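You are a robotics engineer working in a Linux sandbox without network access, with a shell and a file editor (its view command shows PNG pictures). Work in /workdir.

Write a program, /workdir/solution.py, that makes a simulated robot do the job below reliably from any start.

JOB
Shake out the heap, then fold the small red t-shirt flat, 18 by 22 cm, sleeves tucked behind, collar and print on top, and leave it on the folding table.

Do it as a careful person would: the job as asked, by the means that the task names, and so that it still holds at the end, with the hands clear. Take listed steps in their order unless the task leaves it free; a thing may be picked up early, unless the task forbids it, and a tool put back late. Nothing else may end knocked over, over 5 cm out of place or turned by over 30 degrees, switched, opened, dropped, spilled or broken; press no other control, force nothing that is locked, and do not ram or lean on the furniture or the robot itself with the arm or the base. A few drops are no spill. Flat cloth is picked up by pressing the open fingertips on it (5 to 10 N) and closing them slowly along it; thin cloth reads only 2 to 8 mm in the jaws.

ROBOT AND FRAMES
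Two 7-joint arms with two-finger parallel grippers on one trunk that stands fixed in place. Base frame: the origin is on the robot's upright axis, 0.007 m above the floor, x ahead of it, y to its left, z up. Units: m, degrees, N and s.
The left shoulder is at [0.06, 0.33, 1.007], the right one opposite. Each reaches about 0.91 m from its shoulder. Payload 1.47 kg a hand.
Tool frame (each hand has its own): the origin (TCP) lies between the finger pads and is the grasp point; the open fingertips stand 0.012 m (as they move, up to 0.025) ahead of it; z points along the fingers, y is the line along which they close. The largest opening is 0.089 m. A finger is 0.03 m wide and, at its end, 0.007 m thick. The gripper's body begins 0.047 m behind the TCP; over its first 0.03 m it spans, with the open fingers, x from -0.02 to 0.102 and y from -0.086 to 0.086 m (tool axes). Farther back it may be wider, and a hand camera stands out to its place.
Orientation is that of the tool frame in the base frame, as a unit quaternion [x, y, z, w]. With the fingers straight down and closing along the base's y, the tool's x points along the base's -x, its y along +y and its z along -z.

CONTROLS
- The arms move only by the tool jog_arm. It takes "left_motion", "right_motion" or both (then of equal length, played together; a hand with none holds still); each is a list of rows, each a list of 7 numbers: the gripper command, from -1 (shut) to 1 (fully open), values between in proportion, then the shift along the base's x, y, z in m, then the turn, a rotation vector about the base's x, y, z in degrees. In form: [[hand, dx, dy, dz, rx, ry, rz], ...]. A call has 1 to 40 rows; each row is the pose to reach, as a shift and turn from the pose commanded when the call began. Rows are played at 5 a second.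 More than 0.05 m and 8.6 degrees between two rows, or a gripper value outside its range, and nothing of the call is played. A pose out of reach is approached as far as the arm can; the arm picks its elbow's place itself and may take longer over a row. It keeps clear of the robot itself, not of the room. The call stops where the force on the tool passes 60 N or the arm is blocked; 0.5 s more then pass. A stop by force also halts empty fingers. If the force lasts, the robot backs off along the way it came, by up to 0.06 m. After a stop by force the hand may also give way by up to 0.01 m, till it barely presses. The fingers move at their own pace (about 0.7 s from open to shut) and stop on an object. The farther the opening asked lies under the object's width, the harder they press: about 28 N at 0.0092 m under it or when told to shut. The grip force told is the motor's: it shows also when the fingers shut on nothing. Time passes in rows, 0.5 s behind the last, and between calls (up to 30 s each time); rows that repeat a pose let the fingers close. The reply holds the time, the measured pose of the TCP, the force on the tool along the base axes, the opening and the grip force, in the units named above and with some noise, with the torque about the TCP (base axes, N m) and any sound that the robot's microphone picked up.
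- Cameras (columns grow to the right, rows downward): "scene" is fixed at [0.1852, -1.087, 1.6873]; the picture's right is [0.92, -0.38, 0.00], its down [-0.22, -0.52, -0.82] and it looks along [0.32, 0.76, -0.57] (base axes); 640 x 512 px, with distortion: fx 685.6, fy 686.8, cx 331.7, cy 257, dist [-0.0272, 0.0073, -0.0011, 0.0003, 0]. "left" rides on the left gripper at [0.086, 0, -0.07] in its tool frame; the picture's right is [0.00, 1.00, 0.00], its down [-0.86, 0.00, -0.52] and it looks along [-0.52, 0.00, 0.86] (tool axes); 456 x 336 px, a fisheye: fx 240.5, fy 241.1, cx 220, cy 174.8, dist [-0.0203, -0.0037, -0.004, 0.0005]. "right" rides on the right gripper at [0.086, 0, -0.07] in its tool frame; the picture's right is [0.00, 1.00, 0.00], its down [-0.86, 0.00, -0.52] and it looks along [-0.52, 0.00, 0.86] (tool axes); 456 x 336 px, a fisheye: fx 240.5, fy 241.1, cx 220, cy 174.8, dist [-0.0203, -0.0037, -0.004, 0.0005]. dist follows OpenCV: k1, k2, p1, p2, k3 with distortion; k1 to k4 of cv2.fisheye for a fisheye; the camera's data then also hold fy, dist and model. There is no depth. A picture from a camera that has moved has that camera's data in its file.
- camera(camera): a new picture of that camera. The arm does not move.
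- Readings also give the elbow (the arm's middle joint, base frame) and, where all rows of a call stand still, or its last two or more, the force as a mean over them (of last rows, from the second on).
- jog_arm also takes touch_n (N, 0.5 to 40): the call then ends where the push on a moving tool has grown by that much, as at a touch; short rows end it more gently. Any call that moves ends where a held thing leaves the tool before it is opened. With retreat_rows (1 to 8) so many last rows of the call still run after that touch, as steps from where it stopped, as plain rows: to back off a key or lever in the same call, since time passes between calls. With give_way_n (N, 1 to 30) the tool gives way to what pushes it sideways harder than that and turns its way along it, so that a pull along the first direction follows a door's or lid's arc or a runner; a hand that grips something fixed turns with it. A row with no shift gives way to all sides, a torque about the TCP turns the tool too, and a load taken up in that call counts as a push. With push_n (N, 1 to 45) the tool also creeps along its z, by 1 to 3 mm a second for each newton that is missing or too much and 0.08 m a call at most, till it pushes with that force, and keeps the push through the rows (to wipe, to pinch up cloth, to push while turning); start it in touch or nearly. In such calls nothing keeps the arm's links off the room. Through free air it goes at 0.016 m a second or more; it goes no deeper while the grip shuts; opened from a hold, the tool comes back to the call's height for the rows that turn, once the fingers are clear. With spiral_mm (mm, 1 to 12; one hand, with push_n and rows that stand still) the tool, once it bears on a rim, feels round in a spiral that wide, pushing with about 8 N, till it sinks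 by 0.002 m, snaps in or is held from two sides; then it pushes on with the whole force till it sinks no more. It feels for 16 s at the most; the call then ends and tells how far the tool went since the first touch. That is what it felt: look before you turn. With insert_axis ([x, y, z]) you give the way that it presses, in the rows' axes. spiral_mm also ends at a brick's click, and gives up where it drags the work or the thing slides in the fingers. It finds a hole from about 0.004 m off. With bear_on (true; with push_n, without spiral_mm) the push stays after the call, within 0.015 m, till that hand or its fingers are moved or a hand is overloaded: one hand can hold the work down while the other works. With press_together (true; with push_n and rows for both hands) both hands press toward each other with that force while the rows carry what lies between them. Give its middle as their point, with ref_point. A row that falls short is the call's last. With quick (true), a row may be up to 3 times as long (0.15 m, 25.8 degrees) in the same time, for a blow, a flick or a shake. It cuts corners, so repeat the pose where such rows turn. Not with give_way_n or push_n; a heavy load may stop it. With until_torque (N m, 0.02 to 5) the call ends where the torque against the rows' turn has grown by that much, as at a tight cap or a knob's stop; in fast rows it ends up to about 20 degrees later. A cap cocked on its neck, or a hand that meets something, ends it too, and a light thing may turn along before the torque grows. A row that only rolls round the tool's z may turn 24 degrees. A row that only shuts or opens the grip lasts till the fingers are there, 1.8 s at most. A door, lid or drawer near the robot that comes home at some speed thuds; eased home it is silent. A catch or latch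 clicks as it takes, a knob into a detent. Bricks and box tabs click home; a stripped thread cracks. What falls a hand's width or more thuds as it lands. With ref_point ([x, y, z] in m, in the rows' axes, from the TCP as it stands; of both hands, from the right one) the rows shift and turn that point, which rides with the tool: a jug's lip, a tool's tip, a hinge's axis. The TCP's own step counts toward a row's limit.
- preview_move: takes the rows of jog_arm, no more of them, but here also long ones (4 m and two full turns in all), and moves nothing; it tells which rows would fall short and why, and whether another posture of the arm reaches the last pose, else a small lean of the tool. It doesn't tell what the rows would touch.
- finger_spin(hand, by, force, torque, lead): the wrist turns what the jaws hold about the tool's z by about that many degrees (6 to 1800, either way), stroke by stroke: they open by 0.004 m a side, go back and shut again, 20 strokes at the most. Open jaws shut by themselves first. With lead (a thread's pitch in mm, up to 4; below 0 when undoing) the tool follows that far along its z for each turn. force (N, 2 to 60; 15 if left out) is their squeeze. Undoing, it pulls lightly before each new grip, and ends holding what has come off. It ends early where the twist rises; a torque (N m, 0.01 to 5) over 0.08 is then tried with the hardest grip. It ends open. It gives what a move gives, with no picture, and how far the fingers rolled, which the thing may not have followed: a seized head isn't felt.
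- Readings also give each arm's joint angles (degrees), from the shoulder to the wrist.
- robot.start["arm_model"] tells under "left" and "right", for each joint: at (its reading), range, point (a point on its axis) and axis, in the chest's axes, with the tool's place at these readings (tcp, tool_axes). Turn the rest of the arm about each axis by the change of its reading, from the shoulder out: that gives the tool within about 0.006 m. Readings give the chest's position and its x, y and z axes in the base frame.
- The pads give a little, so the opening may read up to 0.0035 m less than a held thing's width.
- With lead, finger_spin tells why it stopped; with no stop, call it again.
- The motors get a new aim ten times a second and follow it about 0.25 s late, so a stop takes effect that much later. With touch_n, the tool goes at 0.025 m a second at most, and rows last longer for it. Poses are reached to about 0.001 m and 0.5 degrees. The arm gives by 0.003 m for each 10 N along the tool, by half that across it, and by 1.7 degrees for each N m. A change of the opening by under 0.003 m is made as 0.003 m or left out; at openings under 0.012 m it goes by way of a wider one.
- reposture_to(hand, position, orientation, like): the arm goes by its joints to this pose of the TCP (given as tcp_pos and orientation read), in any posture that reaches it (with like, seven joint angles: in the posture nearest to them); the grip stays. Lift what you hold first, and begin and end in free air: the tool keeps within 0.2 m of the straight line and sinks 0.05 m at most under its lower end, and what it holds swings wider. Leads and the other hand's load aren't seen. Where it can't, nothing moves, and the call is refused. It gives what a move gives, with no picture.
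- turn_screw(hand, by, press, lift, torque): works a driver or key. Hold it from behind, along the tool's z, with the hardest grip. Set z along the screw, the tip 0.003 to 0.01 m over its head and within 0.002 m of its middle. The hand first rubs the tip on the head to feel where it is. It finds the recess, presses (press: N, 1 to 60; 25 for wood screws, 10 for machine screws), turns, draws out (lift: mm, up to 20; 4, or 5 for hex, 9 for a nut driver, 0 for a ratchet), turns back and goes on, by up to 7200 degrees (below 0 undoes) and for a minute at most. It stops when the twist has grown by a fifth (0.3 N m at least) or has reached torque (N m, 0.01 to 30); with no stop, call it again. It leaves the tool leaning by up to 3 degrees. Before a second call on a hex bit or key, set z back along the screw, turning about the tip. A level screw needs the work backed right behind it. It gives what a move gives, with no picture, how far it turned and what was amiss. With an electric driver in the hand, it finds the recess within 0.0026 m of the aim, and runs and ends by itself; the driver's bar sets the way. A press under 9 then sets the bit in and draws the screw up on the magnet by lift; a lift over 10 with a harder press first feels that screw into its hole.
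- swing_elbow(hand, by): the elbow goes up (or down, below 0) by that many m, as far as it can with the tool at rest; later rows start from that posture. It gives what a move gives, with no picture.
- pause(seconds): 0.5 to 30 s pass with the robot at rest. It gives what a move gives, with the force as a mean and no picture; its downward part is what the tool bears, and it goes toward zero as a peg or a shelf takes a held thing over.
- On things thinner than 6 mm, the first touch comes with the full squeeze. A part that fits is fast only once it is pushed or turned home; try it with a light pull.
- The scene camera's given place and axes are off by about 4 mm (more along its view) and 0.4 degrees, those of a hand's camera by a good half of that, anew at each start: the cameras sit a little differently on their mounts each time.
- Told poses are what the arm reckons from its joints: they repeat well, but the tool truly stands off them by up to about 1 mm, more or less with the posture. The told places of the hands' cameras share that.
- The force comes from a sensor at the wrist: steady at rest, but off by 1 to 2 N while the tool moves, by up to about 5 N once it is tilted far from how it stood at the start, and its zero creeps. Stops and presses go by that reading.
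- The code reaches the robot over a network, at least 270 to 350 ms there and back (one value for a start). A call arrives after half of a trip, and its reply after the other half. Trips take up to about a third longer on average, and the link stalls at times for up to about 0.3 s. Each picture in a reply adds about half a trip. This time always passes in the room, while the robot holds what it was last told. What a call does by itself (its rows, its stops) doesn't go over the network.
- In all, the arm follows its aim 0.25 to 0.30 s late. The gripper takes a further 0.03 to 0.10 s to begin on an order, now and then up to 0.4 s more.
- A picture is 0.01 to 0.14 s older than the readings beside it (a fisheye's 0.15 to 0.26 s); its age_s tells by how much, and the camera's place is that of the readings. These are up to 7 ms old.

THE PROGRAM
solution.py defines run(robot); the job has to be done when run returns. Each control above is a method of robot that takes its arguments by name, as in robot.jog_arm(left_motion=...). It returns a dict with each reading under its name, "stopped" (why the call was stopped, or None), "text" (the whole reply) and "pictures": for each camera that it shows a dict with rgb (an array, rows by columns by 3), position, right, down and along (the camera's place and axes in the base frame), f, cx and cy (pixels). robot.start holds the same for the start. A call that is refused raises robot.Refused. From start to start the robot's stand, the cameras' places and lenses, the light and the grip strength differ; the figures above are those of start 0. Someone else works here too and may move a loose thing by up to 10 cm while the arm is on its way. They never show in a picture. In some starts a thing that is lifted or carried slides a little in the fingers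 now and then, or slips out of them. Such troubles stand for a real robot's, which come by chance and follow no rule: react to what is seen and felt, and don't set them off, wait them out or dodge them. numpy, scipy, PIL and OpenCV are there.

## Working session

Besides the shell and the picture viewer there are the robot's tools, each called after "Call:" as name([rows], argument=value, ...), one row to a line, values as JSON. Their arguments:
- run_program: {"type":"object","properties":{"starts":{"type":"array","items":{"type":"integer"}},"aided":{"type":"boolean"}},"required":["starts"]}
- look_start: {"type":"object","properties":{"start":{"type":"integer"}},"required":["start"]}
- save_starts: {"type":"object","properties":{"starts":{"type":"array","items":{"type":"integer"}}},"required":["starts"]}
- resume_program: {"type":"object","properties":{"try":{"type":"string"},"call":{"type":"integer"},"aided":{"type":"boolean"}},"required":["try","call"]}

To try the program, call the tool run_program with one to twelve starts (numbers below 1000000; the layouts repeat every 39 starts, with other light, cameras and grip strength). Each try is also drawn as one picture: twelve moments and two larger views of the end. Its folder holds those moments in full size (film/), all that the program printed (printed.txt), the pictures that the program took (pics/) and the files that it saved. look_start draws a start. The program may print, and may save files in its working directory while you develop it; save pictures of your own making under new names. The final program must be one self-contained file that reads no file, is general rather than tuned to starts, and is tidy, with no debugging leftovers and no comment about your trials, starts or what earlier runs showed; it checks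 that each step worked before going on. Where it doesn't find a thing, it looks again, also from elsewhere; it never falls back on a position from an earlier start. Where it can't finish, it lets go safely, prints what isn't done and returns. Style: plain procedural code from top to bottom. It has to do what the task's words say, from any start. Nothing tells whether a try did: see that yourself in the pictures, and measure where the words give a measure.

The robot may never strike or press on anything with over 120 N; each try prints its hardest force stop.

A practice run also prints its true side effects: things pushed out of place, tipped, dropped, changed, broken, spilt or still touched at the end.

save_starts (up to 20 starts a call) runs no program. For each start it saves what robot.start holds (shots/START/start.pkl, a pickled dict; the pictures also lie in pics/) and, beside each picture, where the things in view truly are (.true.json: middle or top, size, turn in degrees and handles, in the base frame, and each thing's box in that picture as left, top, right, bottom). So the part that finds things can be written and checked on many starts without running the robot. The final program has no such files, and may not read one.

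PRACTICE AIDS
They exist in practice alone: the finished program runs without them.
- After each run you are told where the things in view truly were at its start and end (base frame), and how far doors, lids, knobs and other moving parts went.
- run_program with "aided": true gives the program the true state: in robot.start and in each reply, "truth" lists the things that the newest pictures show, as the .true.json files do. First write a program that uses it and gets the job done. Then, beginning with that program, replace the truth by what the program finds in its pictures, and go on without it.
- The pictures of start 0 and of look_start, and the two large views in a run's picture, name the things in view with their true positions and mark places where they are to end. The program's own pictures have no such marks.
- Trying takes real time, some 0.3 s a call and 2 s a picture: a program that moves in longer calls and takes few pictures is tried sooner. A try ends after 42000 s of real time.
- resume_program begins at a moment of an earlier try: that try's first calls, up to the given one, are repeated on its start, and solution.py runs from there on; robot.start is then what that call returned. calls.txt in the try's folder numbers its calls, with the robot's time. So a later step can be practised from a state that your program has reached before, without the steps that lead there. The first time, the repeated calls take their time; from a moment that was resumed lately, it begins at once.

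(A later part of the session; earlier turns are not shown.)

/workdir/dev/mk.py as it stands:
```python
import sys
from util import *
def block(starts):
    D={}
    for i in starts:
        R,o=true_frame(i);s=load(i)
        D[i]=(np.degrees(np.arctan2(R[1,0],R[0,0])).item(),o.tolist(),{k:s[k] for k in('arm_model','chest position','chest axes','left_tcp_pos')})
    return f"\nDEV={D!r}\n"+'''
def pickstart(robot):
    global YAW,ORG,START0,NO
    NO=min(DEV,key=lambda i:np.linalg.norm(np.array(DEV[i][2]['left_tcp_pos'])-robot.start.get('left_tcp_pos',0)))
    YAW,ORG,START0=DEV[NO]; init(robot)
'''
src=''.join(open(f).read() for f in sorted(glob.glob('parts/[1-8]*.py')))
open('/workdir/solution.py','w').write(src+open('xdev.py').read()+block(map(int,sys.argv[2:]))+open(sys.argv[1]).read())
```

```bash
cd /workdir/dev; wc -l parts/* e12.py xdev.py mk.py; cat parts/10_motion.py
```

```text
  347 parts/10_motion.py
  154 parts/20_vision.py
   98 parts/25_shirt.py
  154 parts/30_handling.py
  281 parts/40_shaking.py
  159 parts/50_folding.py
   48 e12.py
   51 xdev.py
   15 mk.py
 1307 total
import itertools

import cv2
import numpy as np
from scipy import ndimage
from scipy.spatial import cKDTree
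from scipy.spatial.transform import Rotation

HANDS = ("left", "right")
OTHER = {"left": "right", "right": "left"}
SIDE = {"left": 1.0, "right": -1.0}
UP = np.array([0.0, 0.0, 1.0])

# All work is planned in the table's frame: z up from its top, x toward the wall, y to the left.
FRONT, BACK, RIGHT, LEFT = -0.20, 0.40, -0.36, 0.64
FURNITURE = np.array([
    [[FRONT, -1.5, -1.0], [1.0, 1.0, 0.0]],        # table and washer
    [[0.07, 0.205, 0.0], [1.0, 1.0, 0.35]],        # towel warmer
    [[0.025, 0.23, 0.13], [0.08, 0.26, 0.27]],     # its handle
    [[0.19, -1.5, 0.51], [1.0, 0.06, 1.0]],        # shelf with its load
    [[0.27, -1.5, 0.42], [1.0, 0.0, 0.52]],        # shelf brackets
    [[0.33, 0.06, 0.0], [1.0, 0.25, 0.25]],        # plug and cord
    [[0.40, -1.5, -1.0], [1.0, 1.0, 2.0]],         # back wall
    [[-2.0, 0.645, -1.0], [1.0, 1.0, 2.0]],        # side wall
    [[-0.72, 0.595, 0.05], [-0.15, 0.7, 0.44]],    # towel rail
])
WRIST_REACH = 0.632
HAND_CAMERA = np.array([0.086, 0.0, -0.07])
SHUT, WIDE = -1.0, 1.0
BRISK = {"step": 0.09, "swing": 20.0}
FASTEST = {"step": 0.149, "swing": 25.5}

rig = {}


# ---------------------------------------------------------------- geometry

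def unit(v):
    v = np.asarray(v, float)
    return v / (np.linalg.norm(v, axis=-1, keepdims=True) + 1e-12)


def heading(degrees):
    return np.array([np.cos(np.radians(degrees)), np.sin(np.radians(degrees))])


def bearing(v):
    return np.degrees(np.arctan2(v[1], v[0]))


def wrap(degrees):
    return (degrees + 180) % 360 - 180


def across(v):
    return np.array([-v[1], v[0]])


def at(xy, z):
    return np.array([xy[0], xy[1], z])


def turn(vector):
    """Rotation matrix of a rotation vector in radians."""
    return cv2.Rodrigues(np.asarray(vector, float))[0]


def turn_between(start, end):
    return cv2.Rodrigues(end @ start.T)[0].ravel()


def fingers_down(yaw, tilt=0.0):
    """Tool axes with the camera on the side `yaw` and the fingertips swung that way by `tilt`."""
    return turn(np.radians(yaw) * UP) @ turn([0, -np.radians(tilt), 0]) @ np.diag([1.0, -1.0, -1.0])


def to_table(point):
    return (np.asarray(point, float) - rig["origin"]) @ rig["axes"]


def set_frame(yaw, origin):
    """Fix the table's frame and express the arm model in it."""
    rig["yaw"], rig["axes"], rig["origin"] = yaw, turn(np.radians(yaw) * UP), np.asarray(origin, float)
    start = rig["start"]
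    chest, chest_axes = np.array(start["chest position"]), np.array(start["chest axes"])
    spin = chest_axes @ rig["axes"]
    for hand in HANDS:
        model = start["arm_model"][hand]
        rig[hand] = {
            "at": np.array(model["at"]),
            "range": np.array(model["range"]),
            "point": to_table(chest + np.array(model["point"]) @ chest_axes),
            "axis": unit(np.array(model["axis"]) @ spin),
            "tcp": to_table(chest + np.array(model["tcp"]) @ chest_axes),
            "tool": Rotation.from_matrix((np.array(model["tool_axes"]) @ spin).T).as_matrix(),
        }


# ---------------------------------------------------------------- arm model

def shoulder(hand):
    return rig[hand]["point"][0]


def arm_pose(hand, joints):
    """TCP, tool axes, joint points and joint axes at these joint angles."""
    arm = rig[hand]
    spin, shift = np.eye(3), np.zeros(3)
    points, axes = np.empty((7, 3)), np.empty((7, 3))
    for i, angle in enumerate(np.radians(joints - arm["at"])):
        points[i], axes[i] = spin @ arm["point"][i] + shift, spin @ arm["axis"][i]
        spin = spin @ turn(arm["axis"][i] * angle)
        shift = points[i] - spin @ arm["point"][i]
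    return spin @ arm["tcp"] + shift, spin @ arm["tool"], points, axes


def whirl(joints):
    """Grows as the shoulder nears the posture in which it would spin round."""
    return abs(joints[2]) - 1.2 * abs(joints[1])


def follow(hand, joints, point, tool, spare=0):
    """Joint angles after a short step to a pose, or None where the arm can't take it."""
    low, high = rig[hand]["range"].T + np.array([[1], [-1]]) * (2 + 12 * spare)
    low[2], high[2], high[3] = (-70, 70, 150) if spare else (-85, 85, 160)
    low, high, before = np.minimum(low, joints - 0.5), np.maximum(high, joints + 0.5), joints
    joints = joints * [1, 1, 0.97, 1, 1, 1, 1]  # the controller lets the upper arm's roll relax
    for _ in range(10):
        tcp, now, points, axes = arm_pose(hand, joints)
        error = np.concatenate([point - tcp, 0.3 * turn_between(now, tool)])
        if error @ error < 0.001 ** 2:
            calm = whirl(joints) < max(55 - 10 * spare, whirl(before)) and np.abs(joints - before)[:4].max() < 45
            return joints if calm and np.all((joints > low) & (joints < high)) else None
        jacobian = np.vstack([np.cross(axes, tcp - points).T, 0.3 * axes.T])
        step = jacobian.T @ np.linalg.solve(jacobian @ jacobian.T + 1e-4 * np.eye(6), error)
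        joints = joints + np.degrees(step)
    return None


def gripper_balls(tcp, tool):
    """Spheres (x, y, z, radius) that enclose a gripper's body and its camera."""
    body = np.array([[0, 0, -0.25, 0.05], [0, 0, -0.18, 0.05], [0, 0, -0.115, 0.055], [0, 0.05, -0.07, 0.032],
                     [0, -0.05, -0.07, 0.032], [0.095, 0, -0.08, 0.025]])
    return np.column_stack([tcp + body[:, :3] @ tool.T, body[:, 3]])


def arm_balls(hand, joints):
    """Spheres that enclose an arm with its gripper."""
    tcp, tool, points, axes = arm_pose(hand, joints)
    side, root, elbow, wrist = SIDE[hand], points[0], points[3], points[4]
    upper, fore = points[2] - root, side * axes[4]
    centres = [root - 0.11 * UP, root, root - 0.07 * side * axes[1], root + 0.4 * upper - 0.04 * side * axes[1],
               root + 0.7 * upper, elbow, elbow + 0.08 * side * axes[3], wrist + 0.27 * fore + 0.04 * side * axes[3],
               wrist + 0.18 * fore, wrist + 0.09 * fore, wrist, wrist - 0.06 * side * axes[5]]
    radii = [0.06, 0.06, 0.055, 0.07, 0.055, 0.055, 0.05, 0.065, 0.045, 0.055, 0.045, 0.045]
    return np.vstack([np.column_stack([centres, radii]), gripper_balls(tcp, tool)])


def room_gap(balls):
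    centres = balls[:, None, :3]
    outside = np.maximum(np.maximum(FURNITURE[:, 0] - centres, centres - FURNITURE[:, 1]), 0)
    return (np.linalg.norm(outside, axis=2) - balls[:, 3:]).min()


def arms_gap(one, two):
    return (np.linalg.norm(one[:, None, :3] - two[:, :3], axis=2) - one[:, 3:] - two[:, 3]).min()


def wrist_span(hand, point, tool):
    """How far from its shoulder the wrist has to be for this pose."""
    back = shoulder(hand) - point + 0.247 * tool[:, 2]
    along = back @ tool[:, 2]
    return np.hypot(along, np.sqrt(max(back @ back - along ** 2, 0)) - 0.076)


def leaned(hand, point, tool):
    """The tool axes, swung away from the shoulder just as far as it takes to reach the point."""
    axis = unit(np.cross(point - shoulder(hand), UP))
    for angle in np.radians(np.arange(0, 86, 1.5)):
        swung = turn(axis * angle) @ tool
        if wrist_span(hand, point, swung) <= WRIST_REACH:
            break
    return swung


def outward(hand, point):
    return bearing(point[:2] - shoulder(hand)[:2])


def relaxed(hand, point, yaw=None):
    """Tool axes for carrying cloth: fingers down, swung out when far from the shoulder and in when near."""
    tool = fingers_down(outward(hand, point) if yaw is None else yaw)
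    lean = np.interp(wrist_span(hand, point, tool), [0.15, 0.3, 0.42, 0.9], [-30, 0, 0, 70])
    return turn(np.radians(lean) * unit(np.cross(point - shoulder(hand), UP))) @ tool


# ---------------------------------------------------------------- motion

def grip_for(opening):
    return opening / 0.0445 - 1


def note(reply):
    rig["now"] = {**rig["now"], **reply}
    return reply


def tcp_of(hand):
    return to_table(rig["now"][hand + "_tcp_pos"])


def tool_of(hand):
    return rig["axes"].T @ Rotation.from_quat(rig["now"][hand + "_orientation"]).as_matrix()


def force_of(hand):
    return np.array(rig["now"][hand + "_wrist_force"]) @ rig["axes"]


def posture():
    """Both arms as they stand: the state from which a motion is planned."""
    return {hand: {"point": tcp_of(hand), "tool": tool_of(hand), "grip": rig["grip"][hand],
                   "joints": np.array(rig["now"][hand + "_joint angles"])} for hand in HANDS}


def plan(ways, begin=None, step=0.045, swing=8.0, margin=0.012):
    """Rows along waypoints (point, tool, grip[, least rows]) per hand; None if out of reach or too tight.

    From a state marked "spare", which the arms will only roughly have, wider margins are kept."""
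    state = dict(begin or posture())
    spare = state.get("spare", 0)
    balls = {hand: arm_balls(hand, state[hand]["joints"]) for hand in HANDS}
    room = {hand: min(margin + 0.006 * spare, room_gap(balls[hand]) - 0.002) for hand in ways}
    between = min(margin + 0.01 * spare, arms_gap(balls["left"], balls["right"]) - 0.002)
    rows = []
    for goals in zip(*ways.values()):
        before, legs, count = dict(state), {}, 1
        for hand, (point, tool, grip, *least) in zip(ways, goals):
            shift = np.zeros(3) if point is None else point - before[hand]["point"]
            tool = before[hand]["tool"] if tool is None else tool
            if point is not None:
                tool = leaned(hand, point, tool)
            spin = turn_between(before[hand]["tool"], tool)
            legs[hand] = shift, spin, 0.0 if grip is None else grip - before[hand]["grip"]
            count = max(count, np.linalg.norm(shift) / step, np.degrees(np.linalg.norm(spin)) / swing, *least)
        count = int(np.ceil(count))
        for share in np.arange(1, count + 1) / count:
            for hand, (shift, spin, squeeze) in legs.items():
                point, tool = before[hand]["point"] + share * shift, turn(share * spin) @ before[hand]["tool"]
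                joints = follow(hand, state[hand]["joints"], point, tool, spare)
                if joints is None:
                    rig["why"] = hand, "reach", point
                    return None
                balls[hand] = arm_balls(hand, joints)
                if room_gap(balls[hand]) < room[hand]:
                    rig["why"] = hand, "room", point
                    return None
                state[hand] = {"point": point, "tool": tool, "joints": joints,
                               "grip": before[hand]["grip"] + share * squeeze}
            if arms_gap(balls["left"], balls["right"]) < between:
                rig["why"] = "arms", point
                return None
            rows.append({**state, "moving": tuple(ways)})
    return rows


def play(rows, **options):
    """Send planned rows, forty a call; the last reply tells whether they were stopped."""
    hands = [hand for hand in HANDS if any(hand in row["moving"] for row in rows)]
    origin = posture()
    for done in range(0, len(rows), 40):
        batch = rows[done:done + 40]
        motions = {hand + "_motion": [
            [float(np.clip(row[hand]["grip"], SHUT, WIDE)),
             *(rig["axes"] @ (row[hand]["point"] - origin[hand]["point"])).tolist(),
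             *np.degrees(rig["axes"] @ turn_between(origin[hand]["tool"], row[hand]["tool"])).tolist()]
            for row in batch] for hand in hands}
        reply = note(rig["robot"].jog_arm(**motions, **options))
        origin = batch[-1]
        for hand in hands:
            rig["grip"][hand] = origin[hand]["grip"]
        if reply["stopped"]:
            break
    return reply


def together(*steps):
    """Waypoints per hand from steps that give one waypoint for each hand."""
    return {hand: [step[hand] for step in steps] for hand in steps[0]}


def chain(stages, begin=None, **pace):
    """Rows of several plans played one after the other; None if one of them fails."""
    rows = []
    for ways in stages:
        more = plan(ways, rows[-1] if rows else begin, **pace)
        if more is None:
            return None
        rows += more
    return rows


def route(goals, begin=None, detours=0):
    """Brisk rows that take empty hands to their goals, at once or by turns: straight, over an arch or by a detour."""
    begin = begin or posture()
    for attempt in range(2 + detours):
        ways = {hand: [goal] for hand, goal in goals.items()}
        for hand in goals if attempt else ():
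            middle = at((begin[hand]["point"] + goals[hand][0]) / 2, 0.34)
            if middle[0] > -0.15:
                middle[1] = min(middle[1], 0.0)
            if attempt > 1:
                middle = begin[hand]["point"] + rig["luck"].uniform([-0.25, -0.25, -0.05], [0.1, 0.2, 0.2])
            away = middle[:2] - shoulder(hand)[:2]
            middle = at(middle[:2] + unit(away) * max(0.0, 0.3 - np.linalg.norm(away)), max(middle[2], 0.14))
            ways[hand].insert(0, (middle, relaxed(hand, middle), None))
        singly = [{hand: way} for hand, way in ways.items()]
        for stages in [[ways], singly, singly[::-1]][:2 * len(ways) - 1]:
            rows = chain(stages, begin, **BRISK)
            if rows:
                return rows
    return None


def first(options):
    return next(filter(None, options), None)


def unwind(hand, point, tool):
    """Go to a pose by the joints, ending in the arm's plain posture; tells whether that could be done."""
    plain = min((np.array([angle, 0, 0, 90, 0, 90, 0.0]) for angle in range(-150, 151, 5)),
                key=lambda joints: np.linalg.norm(arm_pose(hand, joints)[0] - point))
    goal, state = follow(hand, plain, point, tool), posture()
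    if goal is None:
        return False
    other = arm_balls(OTHER[hand], state[OTHER[hand]]["joints"])
    gaps = [min(room_gap(balls), arms_gap(balls, other))
            for balls in (arm_balls(hand, joints) for joints in np.linspace(state[hand]["joints"], goal, 20))]
    if min(gaps) < min(0.02, gaps[0] - 0.002):
        return False
    try:
        reply = rig["robot"].reposture_to(hand=hand, position=(rig["axes"] @ point + rig["origin"]).tolist(),
                                          orientation=Rotation.from_matrix(rig["axes"] @ tool).as_quat().tolist(),
                                          like=goal.tolist())
    except rig["robot"].Refused:
        return False
    return not note(reply)["stopped"]
```

```bash
cd /workdir/dev; cat parts/20_vision.py parts/25_shirt.py
```

```text
# ---------------------------------------------------------------- pictures

CELL = 0.002
MAP_X, MAP_Y = np.arange(-0.30, 0.42, CELL), np.arange(-0.48, 0.64, CELL)
MAP = np.stack(np.meshgrid(MAP_X, MAP_Y, indexing="ij"), -1)
ON_TABLE = (MAP[..., 0] > FRONT) & (MAP[..., 0] < BACK) & (MAP[..., 1] > RIGHT)
UNDER_WARMER = (MAP[..., 0] > 0.06) & (MAP[..., 1] > 0.195)
OPEN_GRIPPER = np.array([
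    [[-0.019, 0.040, -0.06], [0.019, 0.060, 0.016]], [[-0.019, -0.060, -0.06], [0.019, -0.040, 0.016]],
    [[-0.021, 0.045, -0.09], [0.021, 0.092, -0.022]], [[-0.021, -0.092, -0.09], [0.021, -0.045, -0.022]],
    [[-0.04, -0.07, -0.2], [0.04, 0.07, -0.062]],
])


def project(picture, points):
    """Pixels of base-frame points, and which of them the picture covers."""
    rays = np.asarray(points, float) - picture["position"]
    x, y, z = rays @ picture["right"], rays @ picture["down"], rays @ picture["along"]
    k = picture.get("dist", np.zeros(5))
    if picture.get("model") == "fisheye":
        radius = np.hypot(x, y) + 1e-12
        angle = np.arctan2(radius, z)
        gain = angle * np.polyval([k[3], k[2], k[1], k[0], 1], angle ** 2) / radius
        u, v, covered = x * gain, y * gain, angle < 1.02
    else:
        x, y = x / np.maximum(z, 0.01), y / np.maximum(z, 0.01)
        square = x * x + y * y
        gain = np.polyval([k[4], k[1], k[0], 1], np.minimum(square, 2))
        u = x * gain + 2 * k[2] * x * y + k[3] * (square + 2 * x * x)
        v = y * gain + k[2] * (square + 2 * y * y) + 2 * k[3] * x * y
        covered = (z > 0.01) & (square < 2)
    u, v = picture["cx"] + picture["f"] * u, picture["cy"] + picture.get("fy", picture["f"]) * v
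    rows, columns = picture["rgb"].shape[:2]
    return u, v, covered & (u > 1) & (u < columns - 2) & (v > 1) & (v < rows - 2)


def sample(picture, points):
    u, v, covered = project(picture, points)
    return cv2.remap(picture["rgb"], u.astype(np.float32), v.astype(np.float32), cv2.INTER_LINEAR), covered


def behind_boxes(eye, points, boxes):
    rays = points - eye + 1e-9
    hidden = np.zeros(points.shape[:-1], bool)
    for low, high in boxes:
        one, two = (low - eye) / rays, (high - eye) / rays
        enter, leave = np.minimum(one, two).max(-1), np.maximum(one, two).min(-1)
        hidden |= (enter < leave) & (enter < 1) & (leave > 0)
    return hidden


def hidden_cells(camera, eye):
    """Cells of the map that furniture or the robot hide from a camera."""
    coarse = MAP[1::3, 1::3]
    points = np.dstack([coarse, np.full(coarse.shape[:2], 0.004)])
    hidden = behind_boxes(eye, points, FURNITURE[[1, 3]])
    rays, state = unit(points - eye), posture()
    for hand, arm in state.items():
        tcp, tool = arm["point"], arm["tool"]
        hidden |= behind_boxes((eye - tcp) @ tool, (points - tcp) @ tool, OPEN_GRIPPER)
        for ball in arm_balls(hand, arm["joints"])[:12 if hand == camera else None]:
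            offset = ball[:3] - eye
            along = rays @ offset
            hidden |= (along > 0) & (offset @ offset - along ** 2 < (ball[3] + 0.015) ** 2)
    return cv2.resize(hidden.astype(np.float32), MAP.shape[1::-1]) > 0


def top_view(camera, picture):
    """A picture redrawn on the table's plane, with the table's colour made neutral."""
    points = np.dstack([MAP, np.full(MAP.shape[:2], 0.004)])
    rgb, seen = sample(picture, points @ rig["axes"].T + rig["origin"])
    eye = to_table(picture["position"])
    seen &= ~hidden_cells(camera, eye)
    tone = np.log(cv2.GaussianBlur(rgb.astype(np.float32), (0, 0), 0.6) + 6)
    red = tone[..., 0] - tone[..., 1]
    if (seen & ON_TABLE).sum() > 500:
        bare = seen & ON_TABLE & (red < np.percentile(red[seen & ON_TABLE], 8) + 0.15)
        tone -= np.median(tone[bare], axis=0)
    return {"rgb": rgb, "tone": tone, "seen": seen, "eye": eye}


def disc(radius):
    size = 2 * int(round(radius / CELL)) + 1
    return cv2.getStructuringElement(cv2.MORPH_ELLIPSE, (size, size))


def morph(mask, operation, radius):
    return cv2.morphologyEx(mask.astype(np.uint8), operation, disc(radius)) > 0


def cloth_cells(view):
    """Red cloth in a top view, with the print on it filled in."""
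    tone, seen = view["tone"], view["seen"]
    red, yellow = tone[..., 0] - tone[..., 1], tone[..., 1] - tone[..., 2]
    strong = seen & ON_TABLE & (red > 0.45)
    if strong.sum() < 100:
        return np.zeros_like(seen)
    cloth = seen & (red > 0.42 * np.median(red[strong])) & (ON_TABLE | (red > yellow + 0.2))
    cloth |= seen & (yellow > 0.6) & (MAP[..., 0] > FRONT + 0.012) & morph(cloth, cv2.MORPH_DILATE, 0.02)
    return ndimage.binary_fill_holes(morph(morph(cloth, cv2.MORPH_CLOSE, 0.004), cv2.MORPH_OPEN, 0.004))


def shirt_cells(view):
    """The largest patch of red cloth on the table."""
    labels, count = ndimage.label(cloth_cells(view))
    return labels == 1 + np.bincount(labels[ON_TABLE], minlength=count + 2)[1:].argmax()


def outline(mask):
    """The mask's rim in table coordinates, anticlockwise, a point every 4 mm."""
    rim = max(cv2.findContours(mask.astype(np.uint8), cv2.RETR_EXTERNAL, cv2.CHAIN_APPROX_NONE)[0], key=len)[:, 0]
    rim = ndimage.gaussian_filter1d(MAP[rim[:, 1], rim[:, 0]], 1.0, axis=0, mode="wrap")
    return evenly(rim, 0.004)


def evenly(polygon, step):
    closed = np.vstack([polygon, polygon[:1]])
    length = np.concatenate([[0], np.cumsum(np.linalg.norm(np.diff(closed, axis=0), axis=1))])
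    stations = np.arange(0, length[-1], step)
    return np.column_stack([np.interp(stations, length, values) for values in closed.T])


def corners_of(mask):
    """Convex corners of a mask: (point, inward direction, turn in degrees)."""
    rim = outline(mask)
    behind, ahead = unit(rim - np.roll(rim, 7, 0)), unit(np.roll(rim, -7, 0) - rim)
    bend = wrap(bearing(ahead.T) - bearing(behind.T))
    peaks = np.flatnonzero((bend == ndimage.maximum_filter1d(bend, 13, mode="wrap")) & (bend > 25))
    return [(rim[i], unit(ahead[i] - behind[i]), bend[i]) for i in peaks]


def cell_of(points):
    index = np.round((np.asarray(points) - MAP[0, 0]) / CELL).astype(int)
    return np.clip(index[..., 0], 0, len(MAP_X) - 1), np.clip(index[..., 1], 0, len(MAP_Y) - 1)


def local_shift(earlier, view, point):
    """How far the cloth round a point lies off its place in an earlier view, and the share that still differs."""
    mask, now = earlier["shirt"], cloth_cells(view)
    distance = np.linalg.norm(MAP - point, axis=-1)
    near = view["seen"] & earlier["seen"] & (distance < 0.06)
    if near.sum() < 500:
        return np.zeros(2), 0.0
    weight = np.exp(-(distance[near] / 0.035) ** 2)
    shifts = np.array(list(itertools.product(np.arange(-0.024, 0.025, CELL), repeat=2)))
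    wrong = (mask[cell_of(MAP[near] - shifts[:, None])] != now[near]) @ weight / weight.sum()
    best = np.argmin(wrong + np.linalg.norm(shifts, axis=1))
    return shifts[best], wrong[best]


def area_of(mask):
    return mask.sum() * CELL ** 2


# ---------------------------------------------------------------- recognising the shirt

# The shirt's cut as it lies face down: x from the hem to the collar, y to the wearer's left.
LENGTH = 0.42
WIDTH, HEIGHT = 0.18, 0.22
HALF_CUT = {"hem": (0.0, 0.155), "armpit": (0.247, 0.152), "cuff": (0.233, 0.196), "sleeve": (0.315, 0.246),
            "shoulder": (0.378, 0.15), "collar": (LENGTH, 0.048), "neck": (0.404, 0.026)}
CUT = np.vstack([np.array(list(HALF_CUT.values())) * [1, -1], list(HALF_CUT.values())[::-1]])
CUT_RIM = evenly(CUT, 0.004)
CUT_TREE = cKDTree(CUT_RIM)
PRINT_MIDDLE, PRINT_SIZE = np.array([0.287, 0.0]), np.array([0.115, 0.135])


def normals_of(rim):
    return -across(unit(np.roll(rim, -2, 0) - np.roll(rim, 2, 0)).T).T


def spun(points, degrees):
    return np.asarray(points) @ np.array([heading(degrees), heading(degrees + 90)])


def placed(lie, points):
    """Where points of the cut are on the table when the shirt lies so."""
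    return lie["hem"] + lie["size"] * spun(points, lie["angle"])


def on_cut(lie, points):
    return spun(points - lie["hem"], -lie["angle"]) / lie["size"]


def cells_within(polygon):
    corners = np.round((polygon - MAP[0, 0]) / CELL).astype(np.int32)[:, ::-1]
    return cv2.fillPoly(np.zeros(MAP.shape[:2], np.uint8), [corners], 1) > 0


def print_cells(view):
    """Cells of the shirt that show the white lettering or the yellow car."""
    green, inner = view["tone"][..., 1], morph(view["shirt"], cv2.MORPH_ERODE, 0.006) & view["seen"]
    return inner & (green > 0.45 * np.median(green[view["shirt"]]))


def likely_lies(rim, weight):
    """Placements of the cut that many stretches of a rim vote for."""
    normals, lies = normals_of(rim), []
    for angle in range(0, 360, 5):
        mine, its = np.nonzero(normals @ spun(normals_of(CUT_RIM), angle).T > 0.95)
        cells = np.round((rim[mine] - spun(CUT_RIM[its] - [0.24, 0], angle)) / 0.005).astype(int)
        low = cells.min(0)
        votes = np.zeros(cells.max(0) - low + 1, np.float32)
        np.add.at(votes, tuple((cells - low).T), weight[mine])
        votes = cv2.GaussianBlur(votes, (0, 0), 1.3)
        middle = (np.unravel_index(votes.argmax(), votes.shape) + low) * 0.005
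        lies.append((votes.max(), {"hem": middle - 0.24 * heading(angle), "angle": angle, "size": 1.0}))
    return [lie for _, lie in sorted(lies, key=lambda option: -option[0])[:36]]


def agreement(lie, rim, slack):
    """For each rim point: how well it lies on the cut's rim, how far outside that it is, and the normal there."""
    points = on_cut(lie, rim)
    nearest = CUT_TREE.query(points)[1]
    normals = normals_of(CUT_RIM)[nearest]
    offset = points - CUT_RIM[nearest]
    aligned = np.clip(((normals_of(points) * normals).sum(1) - 0.75) / 0.2, 0, 1)
    return aligned * np.exp(-(offset ** 2).sum(1) / (2 * slack ** 2)), (offset * normals).sum(1), normals


def refined(lie, rim, weight):
    """The lie shifted, turned and sized to fit the rim closely."""
    for slack in (0.012, 0.01, 0.008, 0.006, 0.006):
        match, outside, normals = agreement(lie, rim, slack)
        points = on_cut(lie, rim)
        slopes = np.column_stack([normals, (across(points.T).T * normals).sum(1), (points * normals).sum(1)])
        weighted = slopes.T * match * weight
        step = np.linalg.solve(weighted @ slopes + np.diag([0.3, 0.3, 0.02, 0.6]),
                               weighted @ outside + [0, 0, 0, 0.6 * (1 - lie["size"])])
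        lie = {"hem": placed(lie, step[:2]), "angle": lie["angle"] + np.degrees(step[2]),
               "size": float(np.clip(lie["size"] + step[3], 0.93, 1.07))}
    return lie


def recognise(view):
    """How the shirt's flat part lies: place, turn and size, which face is up, and how sure that is."""
    rim = outline(view["shirt"])
    weight = np.interp(rim[:, 0], [FRONT + 0.03, FRONT + 0.07], [0.25, 1.0])
    printed, best = print_cells(view), None
    for lie in likely_lies(rim, weight):
        lie = refined(lie, rim, weight)
        match = agreement(lie, rim, 0.007)[0]
        run = ndimage.uniform_filter1d(match, 25, mode="wrap")
        stray = view["shirt"] & ~morph(cells_within(placed(lie, CUT)), cv2.MORPH_DILATE, 0.012)
        zone = cells_within(placed(lie, PRINT_MIDDLE + 0.58 * PRINT_SIZE * [(1, 1), (-1, 1), (-1, -1), (1, -1)]))
        shown, astray = (printed & zone).sum() * CELL ** 2, (printed & ~zone).sum() * CELL ** 2
        score = 0.004 * (match * run) @ weight - 12 * stray.sum() * CELL ** 2 + 40 * shown - 20 * astray
        if best is None or score > best["score"]:
            best = {**lie, "score": score, "face_up": shown > 0.0002, "rim": rim, "match": match}
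    return {**best, "sure": best["score"] > 0.28 and area_of(view["shirt"]) > 0.062}
```

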